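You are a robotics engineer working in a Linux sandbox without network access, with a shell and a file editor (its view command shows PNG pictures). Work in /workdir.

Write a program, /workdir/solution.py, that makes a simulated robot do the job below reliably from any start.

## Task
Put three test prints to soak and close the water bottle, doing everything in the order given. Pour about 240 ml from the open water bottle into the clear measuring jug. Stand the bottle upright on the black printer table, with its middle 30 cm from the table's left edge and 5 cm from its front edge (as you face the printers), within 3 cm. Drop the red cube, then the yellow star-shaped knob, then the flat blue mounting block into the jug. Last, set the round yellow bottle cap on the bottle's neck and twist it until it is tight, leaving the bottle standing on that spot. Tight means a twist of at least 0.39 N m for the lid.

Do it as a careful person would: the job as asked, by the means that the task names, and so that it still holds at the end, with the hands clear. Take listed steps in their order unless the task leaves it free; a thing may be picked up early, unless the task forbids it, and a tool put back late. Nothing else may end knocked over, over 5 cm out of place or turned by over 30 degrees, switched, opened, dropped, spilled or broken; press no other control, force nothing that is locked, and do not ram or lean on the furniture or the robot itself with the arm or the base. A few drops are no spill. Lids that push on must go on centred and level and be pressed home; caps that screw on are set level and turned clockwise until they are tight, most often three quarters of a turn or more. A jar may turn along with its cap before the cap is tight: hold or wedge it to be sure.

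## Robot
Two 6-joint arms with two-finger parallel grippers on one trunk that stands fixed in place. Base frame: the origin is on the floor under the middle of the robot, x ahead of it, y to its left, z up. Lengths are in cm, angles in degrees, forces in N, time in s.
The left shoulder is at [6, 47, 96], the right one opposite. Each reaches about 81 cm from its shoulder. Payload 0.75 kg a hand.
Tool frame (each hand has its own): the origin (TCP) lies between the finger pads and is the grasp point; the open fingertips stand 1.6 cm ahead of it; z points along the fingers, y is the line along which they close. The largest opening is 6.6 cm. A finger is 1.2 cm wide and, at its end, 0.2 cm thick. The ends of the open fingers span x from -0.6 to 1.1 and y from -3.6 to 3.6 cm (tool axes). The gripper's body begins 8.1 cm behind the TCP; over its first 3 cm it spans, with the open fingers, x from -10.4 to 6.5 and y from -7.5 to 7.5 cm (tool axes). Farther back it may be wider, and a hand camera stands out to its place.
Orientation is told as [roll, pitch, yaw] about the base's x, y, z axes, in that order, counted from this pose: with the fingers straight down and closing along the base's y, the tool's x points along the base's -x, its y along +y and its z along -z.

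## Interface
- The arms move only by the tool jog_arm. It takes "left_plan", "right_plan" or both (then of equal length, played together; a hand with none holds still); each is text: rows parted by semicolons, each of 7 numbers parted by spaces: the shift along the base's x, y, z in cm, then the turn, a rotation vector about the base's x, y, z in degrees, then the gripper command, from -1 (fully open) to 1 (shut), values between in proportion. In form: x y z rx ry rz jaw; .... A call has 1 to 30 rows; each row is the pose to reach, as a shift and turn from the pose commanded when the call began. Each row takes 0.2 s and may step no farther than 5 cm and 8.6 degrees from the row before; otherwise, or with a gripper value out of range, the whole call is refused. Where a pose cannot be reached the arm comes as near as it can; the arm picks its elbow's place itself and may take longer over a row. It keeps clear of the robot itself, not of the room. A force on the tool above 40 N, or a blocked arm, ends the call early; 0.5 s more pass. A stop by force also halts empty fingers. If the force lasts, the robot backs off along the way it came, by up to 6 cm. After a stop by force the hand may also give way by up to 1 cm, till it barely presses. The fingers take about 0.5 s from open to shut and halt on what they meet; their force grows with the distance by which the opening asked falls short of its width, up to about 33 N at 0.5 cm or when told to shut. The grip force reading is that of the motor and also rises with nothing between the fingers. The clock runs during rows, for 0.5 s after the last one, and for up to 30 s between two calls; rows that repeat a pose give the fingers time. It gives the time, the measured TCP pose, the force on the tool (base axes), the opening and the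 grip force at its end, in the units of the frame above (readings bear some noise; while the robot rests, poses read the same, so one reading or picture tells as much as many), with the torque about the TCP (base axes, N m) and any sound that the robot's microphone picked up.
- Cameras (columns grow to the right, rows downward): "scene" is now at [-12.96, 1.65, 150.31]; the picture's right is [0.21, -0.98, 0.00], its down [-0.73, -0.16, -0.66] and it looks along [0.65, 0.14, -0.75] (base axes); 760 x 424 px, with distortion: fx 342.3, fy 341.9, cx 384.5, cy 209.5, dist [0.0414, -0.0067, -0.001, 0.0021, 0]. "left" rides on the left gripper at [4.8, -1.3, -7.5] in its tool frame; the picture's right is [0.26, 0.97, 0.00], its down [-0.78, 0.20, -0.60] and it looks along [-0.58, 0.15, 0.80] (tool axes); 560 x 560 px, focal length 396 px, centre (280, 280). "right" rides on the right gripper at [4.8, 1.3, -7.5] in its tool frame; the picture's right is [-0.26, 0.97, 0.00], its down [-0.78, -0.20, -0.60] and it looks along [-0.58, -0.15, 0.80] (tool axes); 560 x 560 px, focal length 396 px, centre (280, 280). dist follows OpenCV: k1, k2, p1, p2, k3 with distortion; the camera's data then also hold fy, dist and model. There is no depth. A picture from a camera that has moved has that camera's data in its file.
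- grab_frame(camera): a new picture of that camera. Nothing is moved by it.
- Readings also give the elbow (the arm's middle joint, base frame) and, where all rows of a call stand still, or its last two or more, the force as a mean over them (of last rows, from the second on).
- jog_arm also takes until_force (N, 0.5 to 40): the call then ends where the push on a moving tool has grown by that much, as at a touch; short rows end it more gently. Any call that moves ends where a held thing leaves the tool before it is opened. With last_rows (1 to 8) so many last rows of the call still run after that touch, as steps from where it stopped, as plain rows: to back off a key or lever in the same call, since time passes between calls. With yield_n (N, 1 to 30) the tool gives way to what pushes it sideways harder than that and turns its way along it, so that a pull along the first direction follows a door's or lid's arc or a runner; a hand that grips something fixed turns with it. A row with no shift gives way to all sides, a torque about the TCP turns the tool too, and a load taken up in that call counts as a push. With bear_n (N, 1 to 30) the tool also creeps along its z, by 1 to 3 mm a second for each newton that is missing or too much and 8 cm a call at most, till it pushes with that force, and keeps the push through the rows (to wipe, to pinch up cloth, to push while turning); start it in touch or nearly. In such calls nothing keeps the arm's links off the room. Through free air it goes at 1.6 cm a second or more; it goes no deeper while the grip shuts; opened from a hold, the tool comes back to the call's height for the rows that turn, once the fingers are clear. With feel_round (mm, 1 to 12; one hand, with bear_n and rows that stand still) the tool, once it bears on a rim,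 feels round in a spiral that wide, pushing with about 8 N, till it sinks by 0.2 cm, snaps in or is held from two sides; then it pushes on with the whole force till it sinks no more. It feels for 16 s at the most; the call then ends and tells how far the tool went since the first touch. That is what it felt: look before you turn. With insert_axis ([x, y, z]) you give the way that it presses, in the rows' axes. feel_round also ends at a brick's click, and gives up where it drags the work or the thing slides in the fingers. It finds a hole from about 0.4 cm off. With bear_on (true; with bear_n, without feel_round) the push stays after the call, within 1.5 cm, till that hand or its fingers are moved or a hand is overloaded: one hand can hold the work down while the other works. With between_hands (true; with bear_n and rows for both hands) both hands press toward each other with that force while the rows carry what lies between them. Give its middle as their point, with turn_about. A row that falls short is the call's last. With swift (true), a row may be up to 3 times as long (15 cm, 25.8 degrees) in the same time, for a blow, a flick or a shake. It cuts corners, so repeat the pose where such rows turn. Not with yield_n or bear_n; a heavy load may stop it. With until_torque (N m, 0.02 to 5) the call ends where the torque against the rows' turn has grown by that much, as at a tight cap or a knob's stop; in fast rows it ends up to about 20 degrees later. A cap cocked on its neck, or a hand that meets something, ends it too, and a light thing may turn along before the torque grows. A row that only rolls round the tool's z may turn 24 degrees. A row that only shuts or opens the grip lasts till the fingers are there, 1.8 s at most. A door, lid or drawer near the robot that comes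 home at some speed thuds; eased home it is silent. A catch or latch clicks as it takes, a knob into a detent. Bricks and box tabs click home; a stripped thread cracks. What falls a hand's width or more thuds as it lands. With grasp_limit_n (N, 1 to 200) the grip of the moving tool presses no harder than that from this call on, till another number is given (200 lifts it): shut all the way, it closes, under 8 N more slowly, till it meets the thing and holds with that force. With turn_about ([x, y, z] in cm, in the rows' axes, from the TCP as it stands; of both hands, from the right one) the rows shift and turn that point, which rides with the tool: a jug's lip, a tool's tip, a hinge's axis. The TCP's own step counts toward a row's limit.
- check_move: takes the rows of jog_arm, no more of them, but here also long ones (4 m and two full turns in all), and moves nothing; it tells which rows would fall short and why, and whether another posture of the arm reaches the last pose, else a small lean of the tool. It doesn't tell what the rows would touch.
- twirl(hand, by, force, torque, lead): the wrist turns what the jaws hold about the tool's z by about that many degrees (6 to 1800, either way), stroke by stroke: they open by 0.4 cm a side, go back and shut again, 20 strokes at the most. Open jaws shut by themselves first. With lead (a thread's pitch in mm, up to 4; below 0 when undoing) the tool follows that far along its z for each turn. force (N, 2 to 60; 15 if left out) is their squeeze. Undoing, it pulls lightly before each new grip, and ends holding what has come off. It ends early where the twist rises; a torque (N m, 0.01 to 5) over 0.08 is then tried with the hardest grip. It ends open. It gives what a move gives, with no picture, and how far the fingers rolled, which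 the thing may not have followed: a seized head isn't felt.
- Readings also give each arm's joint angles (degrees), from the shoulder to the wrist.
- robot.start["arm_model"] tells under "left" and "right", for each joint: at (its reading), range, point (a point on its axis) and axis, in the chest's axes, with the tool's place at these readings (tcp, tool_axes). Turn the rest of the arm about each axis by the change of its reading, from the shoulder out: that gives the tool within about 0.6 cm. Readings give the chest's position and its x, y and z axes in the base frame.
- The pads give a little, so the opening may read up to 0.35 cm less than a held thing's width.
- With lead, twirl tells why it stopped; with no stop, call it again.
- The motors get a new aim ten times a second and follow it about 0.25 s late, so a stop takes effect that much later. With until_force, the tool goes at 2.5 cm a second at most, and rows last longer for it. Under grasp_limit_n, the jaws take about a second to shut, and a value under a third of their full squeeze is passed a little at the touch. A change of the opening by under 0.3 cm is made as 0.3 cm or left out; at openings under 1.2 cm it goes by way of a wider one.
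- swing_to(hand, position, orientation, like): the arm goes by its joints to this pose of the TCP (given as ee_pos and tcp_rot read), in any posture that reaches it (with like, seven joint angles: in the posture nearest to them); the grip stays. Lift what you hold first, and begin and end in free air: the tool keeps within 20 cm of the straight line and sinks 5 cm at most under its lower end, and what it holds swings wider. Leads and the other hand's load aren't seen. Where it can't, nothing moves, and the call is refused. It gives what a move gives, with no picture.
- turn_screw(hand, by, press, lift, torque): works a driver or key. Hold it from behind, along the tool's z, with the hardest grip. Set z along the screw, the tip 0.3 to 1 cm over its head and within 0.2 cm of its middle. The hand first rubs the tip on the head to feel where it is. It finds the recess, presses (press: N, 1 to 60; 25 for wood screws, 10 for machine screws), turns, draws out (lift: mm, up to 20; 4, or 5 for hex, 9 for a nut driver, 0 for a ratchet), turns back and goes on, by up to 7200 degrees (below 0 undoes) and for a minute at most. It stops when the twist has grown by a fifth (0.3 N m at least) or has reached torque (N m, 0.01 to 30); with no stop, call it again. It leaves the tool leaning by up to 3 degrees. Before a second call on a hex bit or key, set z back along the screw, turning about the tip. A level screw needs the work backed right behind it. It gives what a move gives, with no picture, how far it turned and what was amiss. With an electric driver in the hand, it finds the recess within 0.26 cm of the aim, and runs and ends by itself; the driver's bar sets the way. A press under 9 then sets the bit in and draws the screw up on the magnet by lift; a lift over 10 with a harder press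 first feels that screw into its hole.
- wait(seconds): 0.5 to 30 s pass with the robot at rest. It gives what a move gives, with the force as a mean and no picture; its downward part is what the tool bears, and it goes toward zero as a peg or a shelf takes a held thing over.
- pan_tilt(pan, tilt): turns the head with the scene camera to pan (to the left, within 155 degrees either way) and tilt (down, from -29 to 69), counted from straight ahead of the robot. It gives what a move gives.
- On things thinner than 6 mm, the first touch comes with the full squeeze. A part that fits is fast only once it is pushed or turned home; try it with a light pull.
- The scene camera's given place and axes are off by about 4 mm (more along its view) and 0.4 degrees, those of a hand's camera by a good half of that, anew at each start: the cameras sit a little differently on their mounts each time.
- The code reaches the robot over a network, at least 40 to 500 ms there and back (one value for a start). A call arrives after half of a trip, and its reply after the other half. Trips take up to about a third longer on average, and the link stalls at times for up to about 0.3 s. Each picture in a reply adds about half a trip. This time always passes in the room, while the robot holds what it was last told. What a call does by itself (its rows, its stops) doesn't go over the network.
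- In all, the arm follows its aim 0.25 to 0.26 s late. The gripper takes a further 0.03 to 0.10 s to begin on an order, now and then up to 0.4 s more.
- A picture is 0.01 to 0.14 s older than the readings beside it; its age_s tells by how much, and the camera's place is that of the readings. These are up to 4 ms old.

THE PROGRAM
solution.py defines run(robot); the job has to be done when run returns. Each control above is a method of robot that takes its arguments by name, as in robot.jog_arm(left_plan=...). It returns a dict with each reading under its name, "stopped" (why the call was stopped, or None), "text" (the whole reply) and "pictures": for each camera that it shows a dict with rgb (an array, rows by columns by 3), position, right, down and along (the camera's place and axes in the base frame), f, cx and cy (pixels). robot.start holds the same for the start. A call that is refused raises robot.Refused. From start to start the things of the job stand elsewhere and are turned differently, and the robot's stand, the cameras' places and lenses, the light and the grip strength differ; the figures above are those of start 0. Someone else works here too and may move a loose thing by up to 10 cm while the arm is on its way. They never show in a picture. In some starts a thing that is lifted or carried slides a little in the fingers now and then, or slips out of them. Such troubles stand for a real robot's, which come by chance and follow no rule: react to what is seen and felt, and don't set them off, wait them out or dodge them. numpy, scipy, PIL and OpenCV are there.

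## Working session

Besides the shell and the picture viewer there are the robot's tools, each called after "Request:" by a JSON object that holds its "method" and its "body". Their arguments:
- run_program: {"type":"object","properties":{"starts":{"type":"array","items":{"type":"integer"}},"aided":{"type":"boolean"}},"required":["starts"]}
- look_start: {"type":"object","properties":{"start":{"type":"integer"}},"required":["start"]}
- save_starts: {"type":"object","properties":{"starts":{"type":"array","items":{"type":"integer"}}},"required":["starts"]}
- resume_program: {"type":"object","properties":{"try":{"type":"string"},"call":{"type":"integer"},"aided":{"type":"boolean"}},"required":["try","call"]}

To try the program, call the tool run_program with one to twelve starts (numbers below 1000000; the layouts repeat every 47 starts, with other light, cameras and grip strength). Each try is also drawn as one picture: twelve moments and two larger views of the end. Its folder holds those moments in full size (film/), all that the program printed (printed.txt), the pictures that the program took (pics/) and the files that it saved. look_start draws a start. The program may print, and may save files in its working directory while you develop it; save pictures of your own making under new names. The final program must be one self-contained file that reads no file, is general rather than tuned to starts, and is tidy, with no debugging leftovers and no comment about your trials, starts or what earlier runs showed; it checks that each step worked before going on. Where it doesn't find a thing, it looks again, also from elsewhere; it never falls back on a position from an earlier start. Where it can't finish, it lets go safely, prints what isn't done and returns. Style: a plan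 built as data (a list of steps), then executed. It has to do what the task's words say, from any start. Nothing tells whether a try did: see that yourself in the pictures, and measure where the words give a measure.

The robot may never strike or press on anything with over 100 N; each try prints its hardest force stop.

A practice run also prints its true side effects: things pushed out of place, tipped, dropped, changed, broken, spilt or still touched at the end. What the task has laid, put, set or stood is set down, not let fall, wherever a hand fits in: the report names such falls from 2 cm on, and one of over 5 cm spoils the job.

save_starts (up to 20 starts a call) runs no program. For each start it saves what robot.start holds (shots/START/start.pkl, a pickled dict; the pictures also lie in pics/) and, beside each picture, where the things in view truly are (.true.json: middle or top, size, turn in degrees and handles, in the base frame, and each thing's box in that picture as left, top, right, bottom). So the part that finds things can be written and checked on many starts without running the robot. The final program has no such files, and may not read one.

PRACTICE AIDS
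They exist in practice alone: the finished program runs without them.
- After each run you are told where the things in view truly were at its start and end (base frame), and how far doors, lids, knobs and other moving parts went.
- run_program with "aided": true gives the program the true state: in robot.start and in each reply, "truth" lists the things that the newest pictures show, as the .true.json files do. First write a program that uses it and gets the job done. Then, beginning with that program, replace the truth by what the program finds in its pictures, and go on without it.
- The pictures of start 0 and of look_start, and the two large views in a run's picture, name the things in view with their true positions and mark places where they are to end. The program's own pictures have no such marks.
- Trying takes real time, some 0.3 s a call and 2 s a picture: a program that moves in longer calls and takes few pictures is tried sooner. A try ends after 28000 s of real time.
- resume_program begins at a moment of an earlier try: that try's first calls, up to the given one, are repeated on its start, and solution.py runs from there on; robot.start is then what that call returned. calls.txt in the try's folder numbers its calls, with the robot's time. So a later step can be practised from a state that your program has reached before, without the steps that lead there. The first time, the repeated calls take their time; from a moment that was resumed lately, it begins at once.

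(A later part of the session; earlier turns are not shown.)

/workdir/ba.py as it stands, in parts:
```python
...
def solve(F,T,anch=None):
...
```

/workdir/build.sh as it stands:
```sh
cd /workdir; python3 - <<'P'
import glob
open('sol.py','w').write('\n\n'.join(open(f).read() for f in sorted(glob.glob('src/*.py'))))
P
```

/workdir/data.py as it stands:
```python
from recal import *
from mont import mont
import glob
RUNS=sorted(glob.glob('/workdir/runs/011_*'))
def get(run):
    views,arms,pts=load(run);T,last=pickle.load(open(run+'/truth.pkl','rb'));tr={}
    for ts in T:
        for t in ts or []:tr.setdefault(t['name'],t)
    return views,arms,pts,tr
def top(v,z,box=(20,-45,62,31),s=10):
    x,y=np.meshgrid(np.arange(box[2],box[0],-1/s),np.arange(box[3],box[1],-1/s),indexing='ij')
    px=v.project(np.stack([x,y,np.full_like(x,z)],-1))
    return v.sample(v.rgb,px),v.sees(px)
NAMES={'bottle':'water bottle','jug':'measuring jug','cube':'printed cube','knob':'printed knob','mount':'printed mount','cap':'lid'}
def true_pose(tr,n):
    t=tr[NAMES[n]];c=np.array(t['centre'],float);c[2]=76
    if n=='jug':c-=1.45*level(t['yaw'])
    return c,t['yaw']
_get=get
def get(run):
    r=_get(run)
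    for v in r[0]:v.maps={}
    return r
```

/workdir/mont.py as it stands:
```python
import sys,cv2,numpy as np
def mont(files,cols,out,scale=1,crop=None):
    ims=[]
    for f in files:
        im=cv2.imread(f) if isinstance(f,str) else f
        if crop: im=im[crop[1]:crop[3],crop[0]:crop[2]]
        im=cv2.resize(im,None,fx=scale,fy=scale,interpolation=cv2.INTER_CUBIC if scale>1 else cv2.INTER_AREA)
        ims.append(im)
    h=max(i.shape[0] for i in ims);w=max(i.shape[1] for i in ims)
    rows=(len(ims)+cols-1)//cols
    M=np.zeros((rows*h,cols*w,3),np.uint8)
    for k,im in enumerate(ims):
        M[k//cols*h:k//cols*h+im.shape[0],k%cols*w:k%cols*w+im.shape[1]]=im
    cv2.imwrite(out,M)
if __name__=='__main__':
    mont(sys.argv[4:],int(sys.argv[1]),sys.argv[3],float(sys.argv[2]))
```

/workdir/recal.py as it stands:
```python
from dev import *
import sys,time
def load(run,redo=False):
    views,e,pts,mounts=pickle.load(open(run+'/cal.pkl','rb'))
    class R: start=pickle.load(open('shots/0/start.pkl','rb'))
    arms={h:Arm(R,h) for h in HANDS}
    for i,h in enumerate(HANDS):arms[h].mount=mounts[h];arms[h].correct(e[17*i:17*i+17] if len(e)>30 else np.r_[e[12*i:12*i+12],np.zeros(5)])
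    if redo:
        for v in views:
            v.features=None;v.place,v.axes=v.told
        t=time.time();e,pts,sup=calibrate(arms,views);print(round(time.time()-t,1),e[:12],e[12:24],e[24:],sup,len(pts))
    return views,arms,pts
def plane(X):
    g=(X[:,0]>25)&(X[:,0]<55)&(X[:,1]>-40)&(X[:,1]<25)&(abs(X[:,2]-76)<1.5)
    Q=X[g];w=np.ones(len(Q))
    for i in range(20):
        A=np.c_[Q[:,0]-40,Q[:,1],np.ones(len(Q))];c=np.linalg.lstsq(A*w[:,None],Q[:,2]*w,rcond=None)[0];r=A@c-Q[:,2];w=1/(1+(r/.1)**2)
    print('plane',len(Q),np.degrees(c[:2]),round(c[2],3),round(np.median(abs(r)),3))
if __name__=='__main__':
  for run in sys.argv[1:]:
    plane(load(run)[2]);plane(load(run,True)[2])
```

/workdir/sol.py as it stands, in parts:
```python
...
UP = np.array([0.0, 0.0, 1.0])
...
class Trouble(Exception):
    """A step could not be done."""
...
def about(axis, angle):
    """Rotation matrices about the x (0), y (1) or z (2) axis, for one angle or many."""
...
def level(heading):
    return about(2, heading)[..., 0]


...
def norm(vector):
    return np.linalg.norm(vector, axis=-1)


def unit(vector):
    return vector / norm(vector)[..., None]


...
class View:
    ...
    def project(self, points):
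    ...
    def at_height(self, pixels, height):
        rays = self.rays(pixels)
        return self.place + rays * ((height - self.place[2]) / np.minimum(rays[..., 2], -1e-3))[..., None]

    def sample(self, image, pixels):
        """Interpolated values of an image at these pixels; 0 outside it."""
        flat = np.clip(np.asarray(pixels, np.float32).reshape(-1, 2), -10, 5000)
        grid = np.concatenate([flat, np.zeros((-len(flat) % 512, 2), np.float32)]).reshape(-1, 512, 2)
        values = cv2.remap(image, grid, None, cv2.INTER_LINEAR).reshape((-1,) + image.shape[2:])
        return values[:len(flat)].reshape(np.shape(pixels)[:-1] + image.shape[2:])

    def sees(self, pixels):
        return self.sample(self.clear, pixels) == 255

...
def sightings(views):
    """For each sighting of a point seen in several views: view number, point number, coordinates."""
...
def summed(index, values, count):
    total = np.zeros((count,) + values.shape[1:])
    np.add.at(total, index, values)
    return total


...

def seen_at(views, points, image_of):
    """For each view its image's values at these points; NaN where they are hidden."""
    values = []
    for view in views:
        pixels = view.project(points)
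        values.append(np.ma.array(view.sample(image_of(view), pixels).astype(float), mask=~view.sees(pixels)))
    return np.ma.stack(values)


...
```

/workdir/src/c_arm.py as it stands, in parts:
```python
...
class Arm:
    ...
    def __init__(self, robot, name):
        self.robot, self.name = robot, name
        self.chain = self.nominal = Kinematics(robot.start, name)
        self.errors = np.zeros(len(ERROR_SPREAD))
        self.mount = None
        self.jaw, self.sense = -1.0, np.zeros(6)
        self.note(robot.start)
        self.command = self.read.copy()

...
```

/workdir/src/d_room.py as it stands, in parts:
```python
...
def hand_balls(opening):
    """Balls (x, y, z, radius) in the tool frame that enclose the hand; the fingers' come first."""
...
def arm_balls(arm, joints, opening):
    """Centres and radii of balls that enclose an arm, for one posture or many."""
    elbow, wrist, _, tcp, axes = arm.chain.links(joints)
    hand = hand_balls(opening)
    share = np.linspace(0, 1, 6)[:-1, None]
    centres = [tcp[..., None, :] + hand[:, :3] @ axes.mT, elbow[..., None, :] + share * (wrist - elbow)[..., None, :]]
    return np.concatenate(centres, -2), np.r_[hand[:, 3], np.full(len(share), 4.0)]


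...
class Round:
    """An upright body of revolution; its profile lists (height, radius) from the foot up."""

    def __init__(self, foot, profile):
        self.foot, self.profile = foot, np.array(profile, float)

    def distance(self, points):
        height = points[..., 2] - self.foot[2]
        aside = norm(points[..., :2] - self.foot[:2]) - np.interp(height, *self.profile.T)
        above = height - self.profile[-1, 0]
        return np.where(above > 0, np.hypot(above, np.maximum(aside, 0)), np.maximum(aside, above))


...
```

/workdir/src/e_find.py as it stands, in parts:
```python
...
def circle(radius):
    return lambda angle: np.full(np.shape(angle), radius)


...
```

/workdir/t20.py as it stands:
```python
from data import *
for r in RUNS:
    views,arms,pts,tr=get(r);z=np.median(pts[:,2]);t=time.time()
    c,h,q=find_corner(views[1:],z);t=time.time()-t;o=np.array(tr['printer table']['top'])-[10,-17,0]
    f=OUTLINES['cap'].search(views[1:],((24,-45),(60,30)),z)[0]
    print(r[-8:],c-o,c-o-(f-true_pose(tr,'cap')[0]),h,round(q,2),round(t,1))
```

View /workdir/v/t.png

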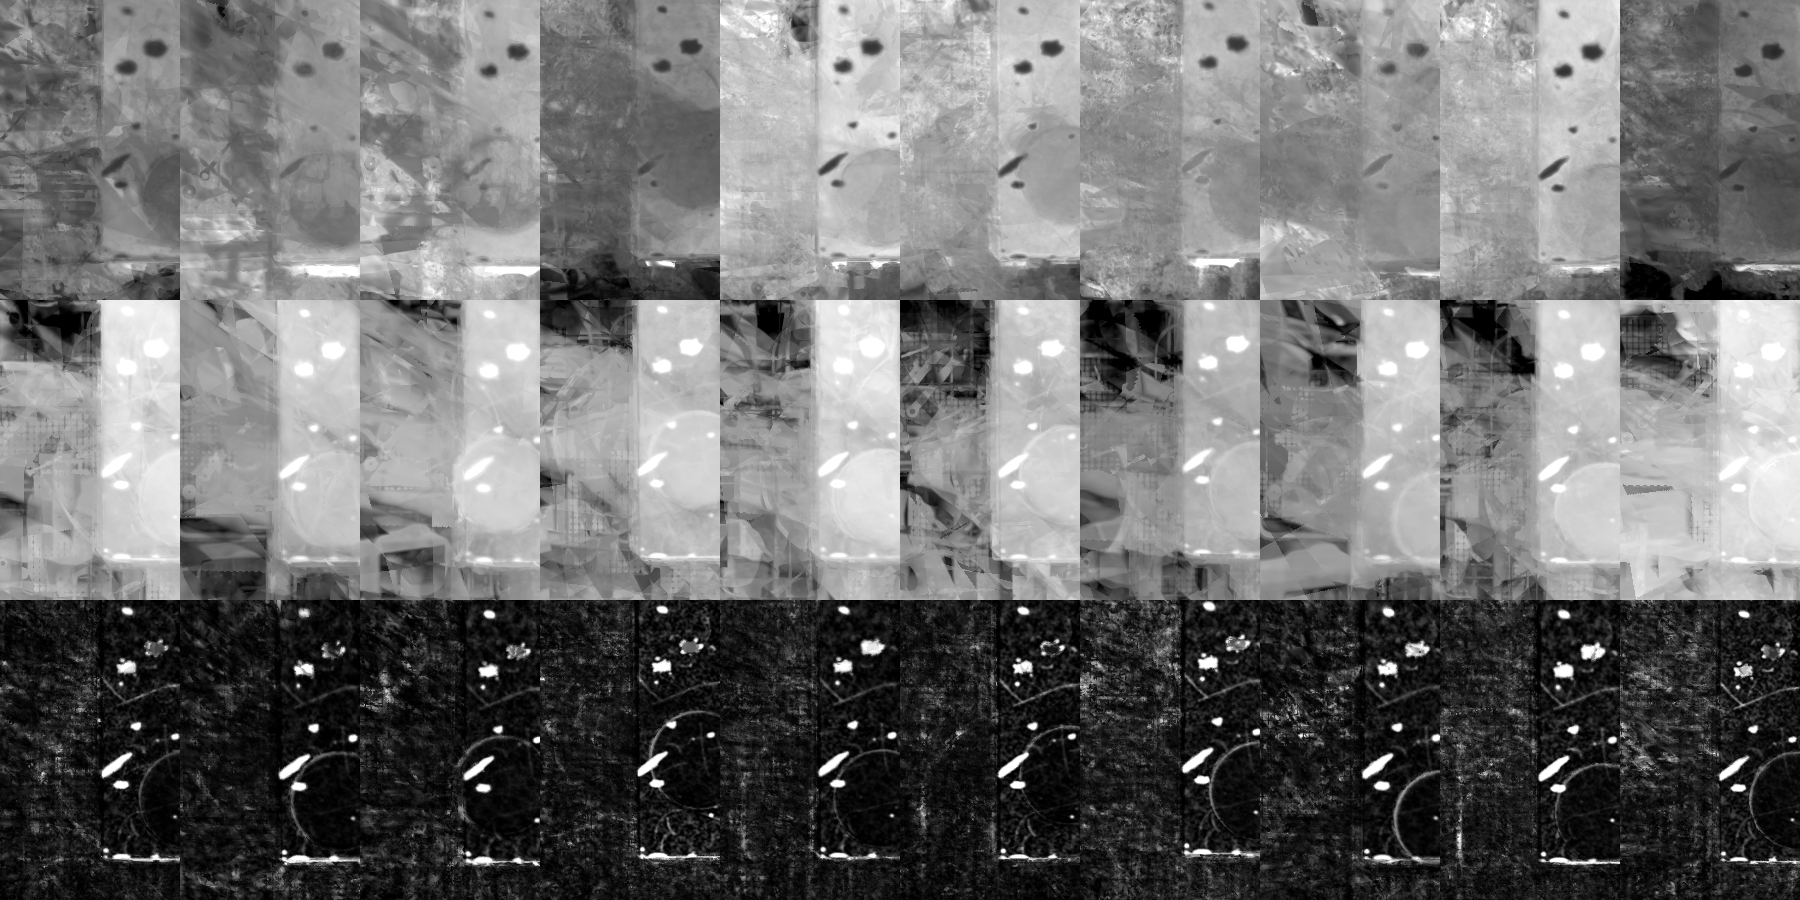

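```bash
cd /workdir && python3 - <<'E'
s=open('src/e_find.py').read()
i=s.index('def seen_at(')
s=s[:i]+'''def shade_at(views, points):
    """The logarithm of the redness that most views show at these points of a surface."""
    shades = []
    for view in views:
        pixels = view.project(points)
        shades.append(np.ma.array(np.log(view.sample(view.rgb, pixels)[..., 0] + 6.0), mask=~view.sees(pixels)))
    return np.ma.median(np.ma.stack(shades), 0)


def find_corner(views, height):
    """The table's front left corner and its heading; its top is lighter than what lies beyond."""
    def edge(origin, inward, offsets, span):
        shade = shade_at(views, origin + offsets[:, None, None] * level(inward) + span[:, None] * level(inward + 90))
        steps = np.ma.median(shade[4:] - shade[:-4], 1).filled(0)
        return steps.max(), offsets[steps.argmax() + 2]

    strength, front, heading = max(edge(height * UP, h, np.arange(19, 44, 0.1), np.arange(-28, 10, 0.5)) + (h,)
                                   for h in np.arange(-4, 4.1, 0.5))
    start = height * UP + front * level(heading)
    other, offset = edge(start, heading - 90, np.arange(-36, -6, 0.1), np.arange(1, 22, 0.25))
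    if min(strength, other) < 0.1:
        raise Trouble("the table's edges are not seen")
    return start + offset * level(heading - 90), heading
'''
open('src/e_find.py','w').write(s)
E
sh build.sh; sed -i 's/c,h,q=find_corner(views\[1:\],z)/c,h=find_corner(views,z);q=0/' t20.py; sed -i 's/    if min(strength, other) < 0.1:/    print(strength,other,end=" ")\n&/' sol.py; python3 t20.py; sh build.sh
```

```text
0.3417077648883433 0.2296868147661555 1_start0 [-0.37 -0.14 -0.1 ] [-0.34  0.09  0.  ] 0.5 0 0.4
0.551967783527771 0.19769100196071898 _start17 [-0.42  0.   -0.  ] [-0.29 -0.04  0.  ] 0.5 0 0.3
0.34020817982022367 0.14624860446317678 _start21 [-0.61 -0.54 -0.02] [-0.19 -0.18  0.  ] 0.5 0 0.3
0.27692998251896794 0.19094717385562143 _start28 [ 0.2  -0.   -0.07] [-0.16 -0.25  0.  ] 0.0 0 0.3
0.37763331875130657 0.2137687653888416 1_start3 [ 0.23  0.14 -0.02] [ 0.16 -0.03  0.  ] -0.5 0 0.3
0.31045940972067854 0.24575327889797371 _start31 [-0.1   1.   -0.06] [-0.25  0.87  0.  ] 0.0 0 0.3
0.379950714411617 0.22295138213483412 _start33 [ 0.47 -0.27  0.01] [ 0.15 -0.02  0.  ] -0.5 0 0.3
0.6330498777621396 0.2192480310911793 _start40 [-0.3   9.6  -0.07] [-0.06  9.78  0.  ] 0.0 0 0.3
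0.4111974771226885 0.22404364156628365 _start45 [-0.5  0.1 -0. ] [-0.19  0.    0.  ] 0.0 0 0.3
0.25556469846387 0.21012116891499755 1_start9 [-0.3  -0.1  -0.02] [-0.12 -0.26  0.  ] 0.0 0 0.3
```

```bash
cd /workdir && cat > t21.py <<'E'
from data import *
for r in RUNS:
    views,arms,pts,tr=get(r);z=np.median(pts[:,2]);o=np.array(tr['printer table']['top'])-[10,-17,0]
    out=r[-8:]
    for nm,off,p in(('L',np.arange(36,4,-.1),lambda a:np.stack(np.broadcast_arrays(o[0]+np.arange(1,22,.25),a[:,None],z),-1)),('F',np.arange(17,46,.1),lambda a:np.stack(np.broadcast_arrays(a[:,None],np.arange(-28,10,.5),z),-1))):
        P_=p(off);S=[]
        for v in views:
            px=v.project(P_);S.append(np.ma.array(np.log(v.sample(v.rgb,px)[...,0]+6.),mask=~v.sees(px)))
        S=np.ma.stack(S);m=np.ma.median(S,0);sd=S.std(0);out+=' ||'
        for F in(m,-sd,m-sd):
            pr=np.ma.median(F,1).filled(0);k=np.exp(-np.arange(20)/6.);k=np.r_[k[::-1],-k]/k.sum()
            st=np.convolve(pr,k,'valid');pos=off[20:20+len(st)];i=st.argmax()
            out+=' %5.1f %.2f/%.2f'%(pos[i]-o[int(nm=='L')],st[i],st[abs(pos-pos[i])>2].max())
    print(out)
E
python3 t21.py
```

```text
1_start0 ||  -0.3 0.31/0.09  -0.2 0.51/0.04  -0.2 0.78/0.07 ||  -0.2 0.45/0.04   0.2 0.28/0.06  -0.1 0.60/0.04
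_start17 ||  -0.0 0.23/0.09   0.1 0.33/0.11   0.1 0.59/0.13 ||  -0.2 0.48/0.06   0.2 0.37/0.09   0.0 0.67/0.08
_start21 ||  -0.5 0.20/0.08  -0.3 0.27/0.08  -0.4 0.50/0.13 ||  -0.6 0.43/0.08  -0.1 0.32/0.07  -0.3 0.58/0.08
_start28 ||   0.1 0.19/0.16   0.3 0.43/0.05   0.2 0.58/0.14 ||   0.1 0.18/0.04   0.4 0.29/0.02   0.1 0.44/0.02
1_start3 ||   0.1 0.27/0.09   0.1 0.50/0.05   0.1 0.75/0.12 ||   0.0 0.40/0.05   0.4 0.23/0.07   0.0 0.56/0.06
_start31 ||   1.0 0.29/0.15   0.2 0.53/0.06   0.2 0.69/0.17 ||  -0.2 0.28/0.06   0.3 0.26/0.02  -0.1 0.42/0.05
_start33 ||  -0.4 0.25/0.07  -0.2 0.48/0.06  -0.3 0.71/0.07 ||   0.1 0.38/0.09   0.6 0.34/0.05   0.4 0.59/0.08
_start40 ||  -0.4 0.24/0.11  -0.2 0.40/0.07  -0.3 0.57/0.13 ||  -0.2 0.51/0.05   0.0 0.35/0.04  -0.1 0.74/0.10
_start45 ||   0.1 0.27/0.16   0.1 0.49/0.06   0.1 0.78/0.16 ||  -0.5 0.41/0.04   0.0 0.23/0.07  -0.4 0.53/0.04
1_start9 ||  -0.0 0.24/0.08   0.1 0.42/0.06  -0.0 0.62/0.09 ||  -0.3 0.22/0.04   0.1 0.27/0.04  -0.1 0.42/0.05
```

```bash
cd /workdir && python3 - <<'E'
s=open('src/e_find.py').read()
i=s.index('def shade_at(')
s=s[:i]+'''def tableness(views, points):
    """High where points lie on the bare table top, which is light and looks alike from all sides."""
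    shades = []
    for view in views:
        pixels = view.project(points)
        shades.append(np.ma.array(np.log(view.sample(view.rgb, pixels)[..., 0] + 6.0), mask=~view.sees(pixels)))
    shades = np.ma.stack(shades)
    return np.ma.median(shades, 0) - shades.std(0)


def find_corner(views, height):
    """The table's front left corner and its heading."""
    def edge(origin, inward, offsets, span):
        points = origin + offsets[:, None, None] * level(inward) + span[:, None] * level(inward + 90)
        fading = np.exp(-np.arange(20) / 5)
        profile = np.ma.median(tableness(views, points), 1)
        steps = np.convolve(profile.filled(profile.max()), np.r_[fading[::-1], -fading] / fading.sum(), "valid")
        return steps.max(), offsets[steps.argmax() + 20]

    strength, front, heading = max(edge(height * UP, h, np.arange(17, 46, 0.1), np.arange(-28, 10, 0.5)) + (h,)
                                   for h in np.arange(-4, 4.1, 0.5))
    start = height * UP + front * level(heading)
    other, offset = edge(start, heading - 90, np.arange(-37, -4, 0.1), np.arange(1, 22, 0.25))
    if min(strength, other) < 0.25:
        raise Trouble("the table's edges are not seen")
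    return start + offset * level(heading - 90), heading
'''
open('src/e_find.py','w').write(s)
E
sh build.sh; python3 t20.py; cat > t22.py <<'E'
from data import *
ims=[]
views,arms,pts,tr=get('runs/011_start31');z=np.median(pts[:,2]);o,hh=find_corner(views,z)
s=12
for h in(9.4,5.5,2):
    x,y=np.meshgrid(np.arange(45,-2,-1/s),np.arange(4,-66,-1/s),indexing='ij');p=o+np.stack([x,y,np.full_like(x,h)],-1)@about(2,hh).T
    S=[]
    for v in views[1:]:
        px=v.project(p);S.append(np.ma.array(v.sample(v.rgb,px),mask=np.repeat(~v.sees(px)[...,None],3,2)))
    im=np.clip(np.ma.median(np.ma.stack(S),0).filled(0)*1.4,0,255).astype(np.uint8)[...,::-1].copy()
    for a in range(0,45,5):
        for b in range(0,-66,-5):cv2.circle(im,((4-b)*s,(45-a)*s),1,(0,255,255),-1)
        cv2.putText(im,str(a),(0,(45-a)*s),0,.4,(0,255,255))
    for b in range(0,-66,-10):cv2.putText(im,str(b),((4-b)*s-10,47*s-2),0,.4,(0,255,255))
    ims.append(im)
ims.append(cv2.resize(views[14].rgb[...,::-1],None,fx=1,fy=1))
mont(ims,2,'v/t.png',1)
E
python3 t22.py
```

```text
1_start0 [-0.54 -0.28 -0.1 ] [-0.5  -0.05  0.  ] 1.0 0 0.6
_start17 [-0.63 -0.1  -0.  ] [-0.5  -0.14  0.  ] 1.0 0 0.5
_start21 [-0.51 -0.44 -0.02] [-0.09 -0.08  0.  ] 0.5 0 0.5
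_start28 [ 0.38  0.38 -0.07] [0.02 0.13 0.  ] -0.5 0 0.5
1_start3 [ 0.23  0.24 -0.02] [0.16 0.07 0.  ] -0.5 0 0.5
_start31 [ 0.24  0.38 -0.06] [0.08 0.25 0.  ] -0.5 0 0.5
_start33 [ 0.4  -0.3   0.01] [ 0.07 -0.05  0.  ] 0.0 0 0.5
_start40 [-0.1  -0.3  -0.07] [ 0.14 -0.12  0.  ] 0.0 0 0.5
_start45 [-0.43  0.06 -0.  ] [-0.12 -0.04  0.  ] 0.5 0 0.5
1_start9 [ 0.35  0.36 -0.02] [0.53 0.2  0.  ] -1.0 0 0.5
```

View /workdir/v/t.png

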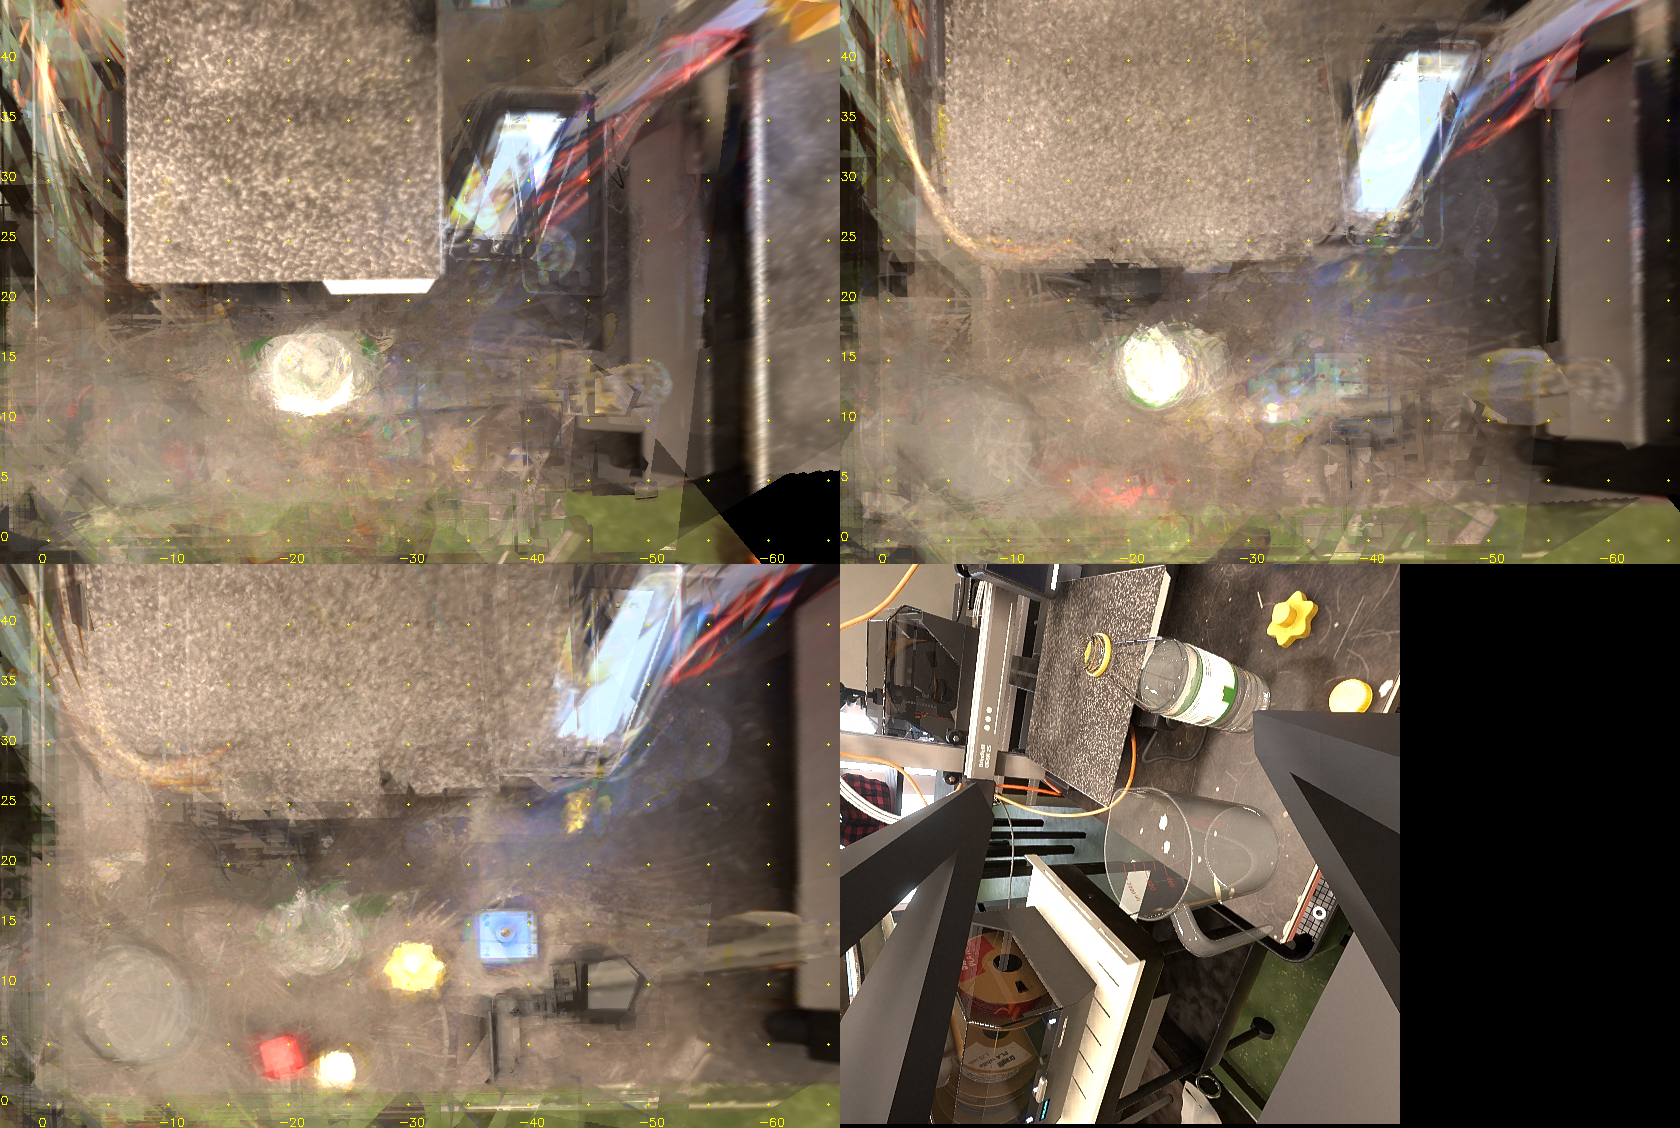

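```bash
cd /workdir && cat > t23.py <<'E'
from data import *
A=[]
for r in RUNS:
    views,arms,pts,tr=get(r);o=np.array(tr['printer table']['top'])-[10,-17,0]
    sift=cv2.SIFT_create(1500)
    for v in views:
        k,d=sift.detectAndCompute(v.grey,v.clear);v.features=(v.flat(np.array([p.pt for p in k])),np.sqrt(d/d.sum(1,keepdims=True)))
    cam,pt,flat=sightings(views);n=pt.max()+1
    place,axes=np.array([v.place for v in views])[cam],np.array([v.axes for v in views])[cam]
    ray=unit(np.einsum("nij,nj->ni",axes,np.c_[flat,np.ones(len(flat))]));ac=np.eye(3)*1.000001-ray[:,:,None]*ray[:,None]
    M=summed(pt,ac,n);X=np.linalg.solve(M,summed(pt,ac@place[...,None],n))[...,0]
    err=summed(pt,norm((ac@(X[pt]-place)[...,None])[...,0]),n)/np.bincount(pt)
    ok=(err<.05)&(np.linalg.eigvalsh(M)[:,0]>.02)&(np.bincount(pt)>2);A.append(X[ok]-o)
A=np.vstack(A);print(len(A))
print('    '+''.join('%4d'%y for y in range(36,-72,-4)))
for x in range(48,-12,-3):
    s='%3d '%x
    for y in range(36,-72,-4):
        g=A[(abs(A[:,0]-x)<1.5)&(abs(A[:,1]-y)<2),2];s+='%4.0f'%np.sort(g)[-2] if len(g)>1 else '   .'
    print(s)
E
python3 t23.py
```

```text
1374
      36  32  28  24  20  16  12   8   4   0  -4  -8 -12 -16 -20 -24 -28 -32 -36 -40 -44 -48 -52 -56 -60 -64 -68
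 48    .   .   .   .   .   .   .   .   .   .   .   .   .   .   .   .   .   .   .   .   .   .   .   .   .   .   .
 45    .   .   .   .   .   .   .   .   .   .  17  18  18   .   .   .   .   .   .   .   .   .   .   .   .   .   .
 42    .   .   .   .   .   .   .   .   .   .   .   .   .   .   .   .   .   .   .   .   .   .   .   .   .   .   .
 39    .   .   .   .   .   .   .   .   .   .   .   .   .   .   .   .   .  13  12   .   .   .   .   .   .   .   .
 36    .   .   .   .   .   .   .   .   .   .   .   .   .   .   .   .   .   .   .   .   .   .   .   .   .   .   .
 33    .   .   .   .   .   .   .   .   .   .   .   .   .   9   .   .   9   .   .   .   .   .   .   .   .   .   .
 30    .   .   .   .   .   .   .   .   .   .   .   9   9   9   9   .   .   .   .   .   .   .   .   .   .   .   .
 27    .   .   .   .   .   .   .   .   .   .  -0   9  10  10  10   9   .   .   .   4   4   .   .   .   .   .   .
 24    .   .   .   .   .   .   .   .   .   .   0  10  10  10  10  10  10  10   .   .   .   .   .   .   .   .   .
 21    .   .   .   .   .  -1   .   .   .   0   0   9  10  10  10  10  10  10   .   .   .   .   .   .   .   .   .
 18    .   .   .   .   .   .   .   .   .   0   0   .   .   .   0   .   1   .   .   0   .   .   .   .   .   .   .
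 15    .   .   .   .   .   .   .   .   .   .   0   .   3   .   7   .   1   1   1   2   0   .   .   .   .   .   .
 12    .   .   .   .   .   .   .   .   .   0  -0   0   .   8   8  12   1   1   1   1  -0   .   .   0   .   .   .
  9    .   .   .   .   .   .   .   .   .   0   0   .   .   7   7   8   0   0   .   0   1   .   .   .   .   .   .
  6    .   .   .   .   .   .   .   .   .   0  -0   .   0   0   0   0   0   0   .   0   1   .   .   .   .   .   .
  3    .   .   .   .   .   .   .   .   .   .   .   .  -0   3   3   1   .   0   .   1   .   .   0   .   .   .   .
  0    .   .   .   .   .   .   .   .   .   0   0   .  -0   .   0   0   0  -0   .   .  -0   .   0  -0   .   .   .
 -3    .   .   .   .   .   .   .   .   .   .   .   .   .   .   .   .   .   .   .   .   .   .   .   .   .   .   .
 -6    .   .   .   .   .   .   .   .   .   .   .   .   .   .   .   .   .   .   .   .   .   .   .   .   .   .   .
 -9    .   .   .   .   .   .   .   .   .   .   .   .   .   .   .   .   .   .   .   .   .   .   .   .   .   .   .
```

```bash
cd /workdir && cat > t24.py <<'E'
from data import *
views,arms,pts,tr=get('runs/011_start31');o=np.array(tr['printer table']['top'])-[10,-17,0]
for z in(65,70,76,82):print(z,views[14].at_height(np.array([[303,398.],[188,295]]),z)-o)
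cv2.imwrite('v/t.png',cv2.resize(views[0].rgb[60:300,0:400,::-1],None,fx=3,fy=3))
for z in(65,70,76,82):print(z,views[0].at_height(np.array([[245,232.],[265,150]]),z)-o)
E
python3 t24.py
```

```text
65 [[ 26.46  25.14 -11.  ]
 [ 79.23  29.03 -11.  ]]
70 [[22.17 20.63 -6.  ]
 [69.54 24.13 -6.  ]]
76 [[17.02 15.22  0.  ]
 [57.92 18.24  0.  ]]
82 [[11.87  9.82  6.  ]
 [46.3  12.36  6.  ]]
65 [[ 22.37  37.11 -11.  ]
 [ 71.05  43.14 -11.  ]]
70 [[18.82 34.05 -6.  ]
 [64.64 39.73 -6.  ]]
76 [[14.55 30.39  0.  ]
 [56.94 35.64  0.  ]]
82 [[10.29 26.72  6.  ]
 [49.25 31.54  6.  ]]
```

View /workdir/v/t.png

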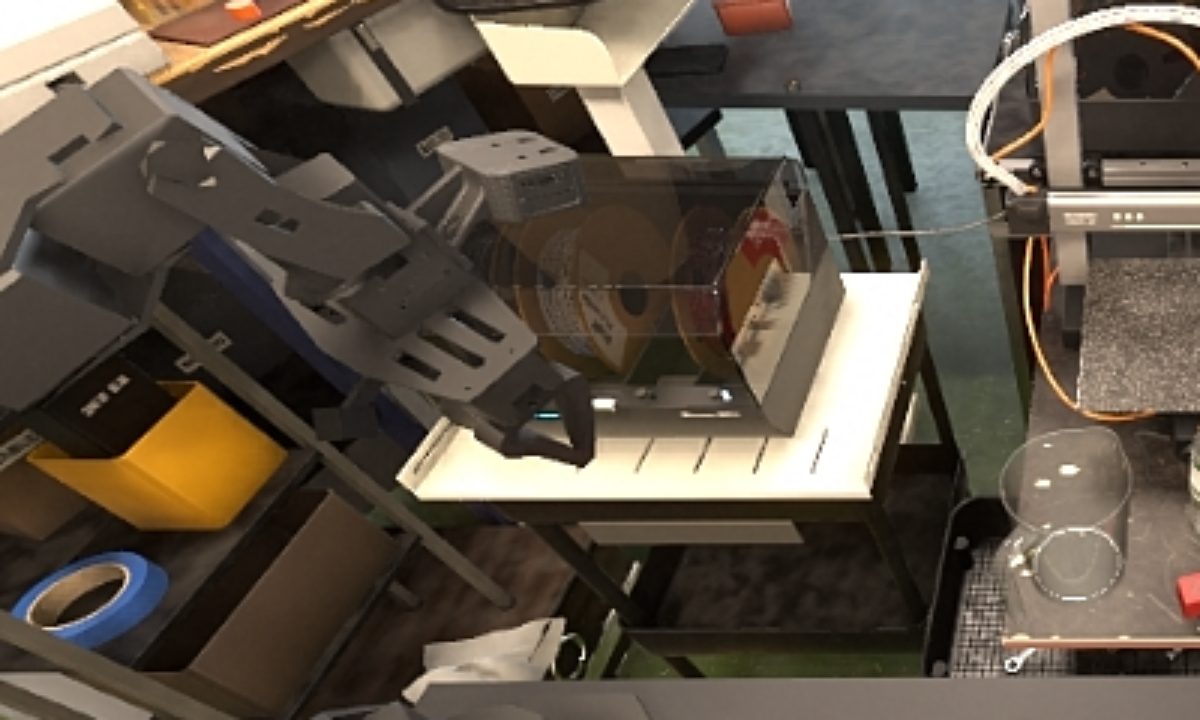

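```bash
cd /workdir && python3 - <<'E'
import numpy as np
z=np.arange(.25,21.3,.05);r=np.interp(z,[0,.8,13.4,14.5,19,21.3],[2.6,3.15,3.15,2.95,1.25,1.15])
def kept(t):
    t=np.radians(t);d=np.clip((((21.3-z)*np.cos(t)-1.15*np.sin(t))/np.sin(t))/r,-1,1)
    return (r*r*(np.pi-np.arccos(d)+d*np.sqrt(1-d*d))).sum()*.05
print([(t,round(kept(t))) for t in(40,50,55,60,65,70,75,78,80,82,84,86,88,90,92,94,96)])
print([(h,round((np.pi*r*r)[z<h].sum()*.05)) for h in(10,10.7,11,12,13,14,21.3)])
E
python3 - <<'E'
import os;os.chdir('/workdir')
def sub(f,a,b):
    s=open(f).read();assert a in s,(f,a);open(f,'w').write(s.replace(a,b,1))
sub('src/e_find.py','''    def edge(origin, inward, offsets, span):''','''    def edge(origin, inward, offsets, span):''')
sub('src/e_find.py','''    strength, front, heading = max(edge(height * UP, h, np.arange(17, 46, 0.1), np.arange(-28, 10, 0.5)) + (h,)
                                   for h in np.arange(-4, 4.1, 0.5))
''','''    def front_edge(heading):
        return edge(height * UP, heading, np.arange(17, 46, 0.1), np.arange(-28, 10, 0.5))

    headings = np.arange(-6, 6.1, 1)
    strengths = np.array([front_edge(h)[0] for h in headings])
    heading = np.average(headings, weights=np.maximum(strengths - 0.7 * strengths.max(), 1e-9))
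    strength, front = front_edge(heading)
''')
sub('src/d_room.py','''    """An upright body of revolution; its profile lists (height, radius) from the foot up."""

    def __init__(self, foot, profile):
        self.foot, self.profile = foot, np.array(profile, float)
''','''    """An upright body of revolution; its profile lists (height, radius) from the foot up."""

    def __init__(self, foot, profile, hollow=False):
        self.foot, self.profile, self.hollow = foot, np.array(profile, float), hollow
''')
sub('src/d_room.py','''        above = height - self.profile[-1, 0]
''','''        aside, above = np.abs(aside) if self.hollow else aside, height - self.profile[-1, 0]
''')
sub('src/d_room.py','''    hand = hand_balls(opening)
''','''    hand = np.vstack([hand_balls(opening), arm.load])
''')
sub('src/c_arm.py','''        self.mount = None
''','''        self.mount, self.load = None, np.zeros((0, 4))
''')
E
cd /workdir; sh build.sh; python3 t20.py
```

```text
[(40, 513), (50, 511), (55, 509), (60, 504), (65, 492), (70, 472), (75, 434), (78, 396), (80, 358), (82, 315), (84, 270), (86, 223), (88, 177), (90, 132), (92, 91), (94, 54), (96, 27)]
[(10, 303), (10.7, 325), (11, 335), (12, 366), (13, 397), (14, 427), (21.3, 517)]
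1_start0 [-0.36 -0.3  -0.1 ] [-0.32 -0.07  0.  ] 0.7617475989335334 0 0.4
_start17 [-0.67 -0.04 -0.  ] [-0.54 -0.09  0.  ] 1.0914022890383723 0 0.4
_start21 [-0.73 -0.41 -0.02] [-0.3  -0.04  0.  ] 0.7643695297579791 0 0.4
_start28 [-1.12 -0.01 -0.07] [-1.48 -0.26  0.  ] 2.0977947431105695 0 0.4
1_start3 [ 0.45  0.31 -0.02] [0.37 0.14 0.  ] -0.9296066966157219 0 0.4
_start31 [-0.05  0.22 -0.06] [-0.2   0.08  0.  ] -0.19324392427346412 0 0.4
_start33 [ 0.21 -0.26  0.01] [-0.12 -0.01  0.  ] 0.2632592025002935 0 0.4
_start40 [-0.29 -0.27 -0.07] [-0.05 -0.09  0.  ] 0.21866198211441307 0 0.4
_start45 [-0.3  0.1 -0. ] [0.01 0.01 0.  ] 0.009529309283542765 0 0.4
1_start9 [-0.47 -0.13 -0.02] [-0.29 -0.28  0.  ] 0.6351976324118116 0 0.4
```

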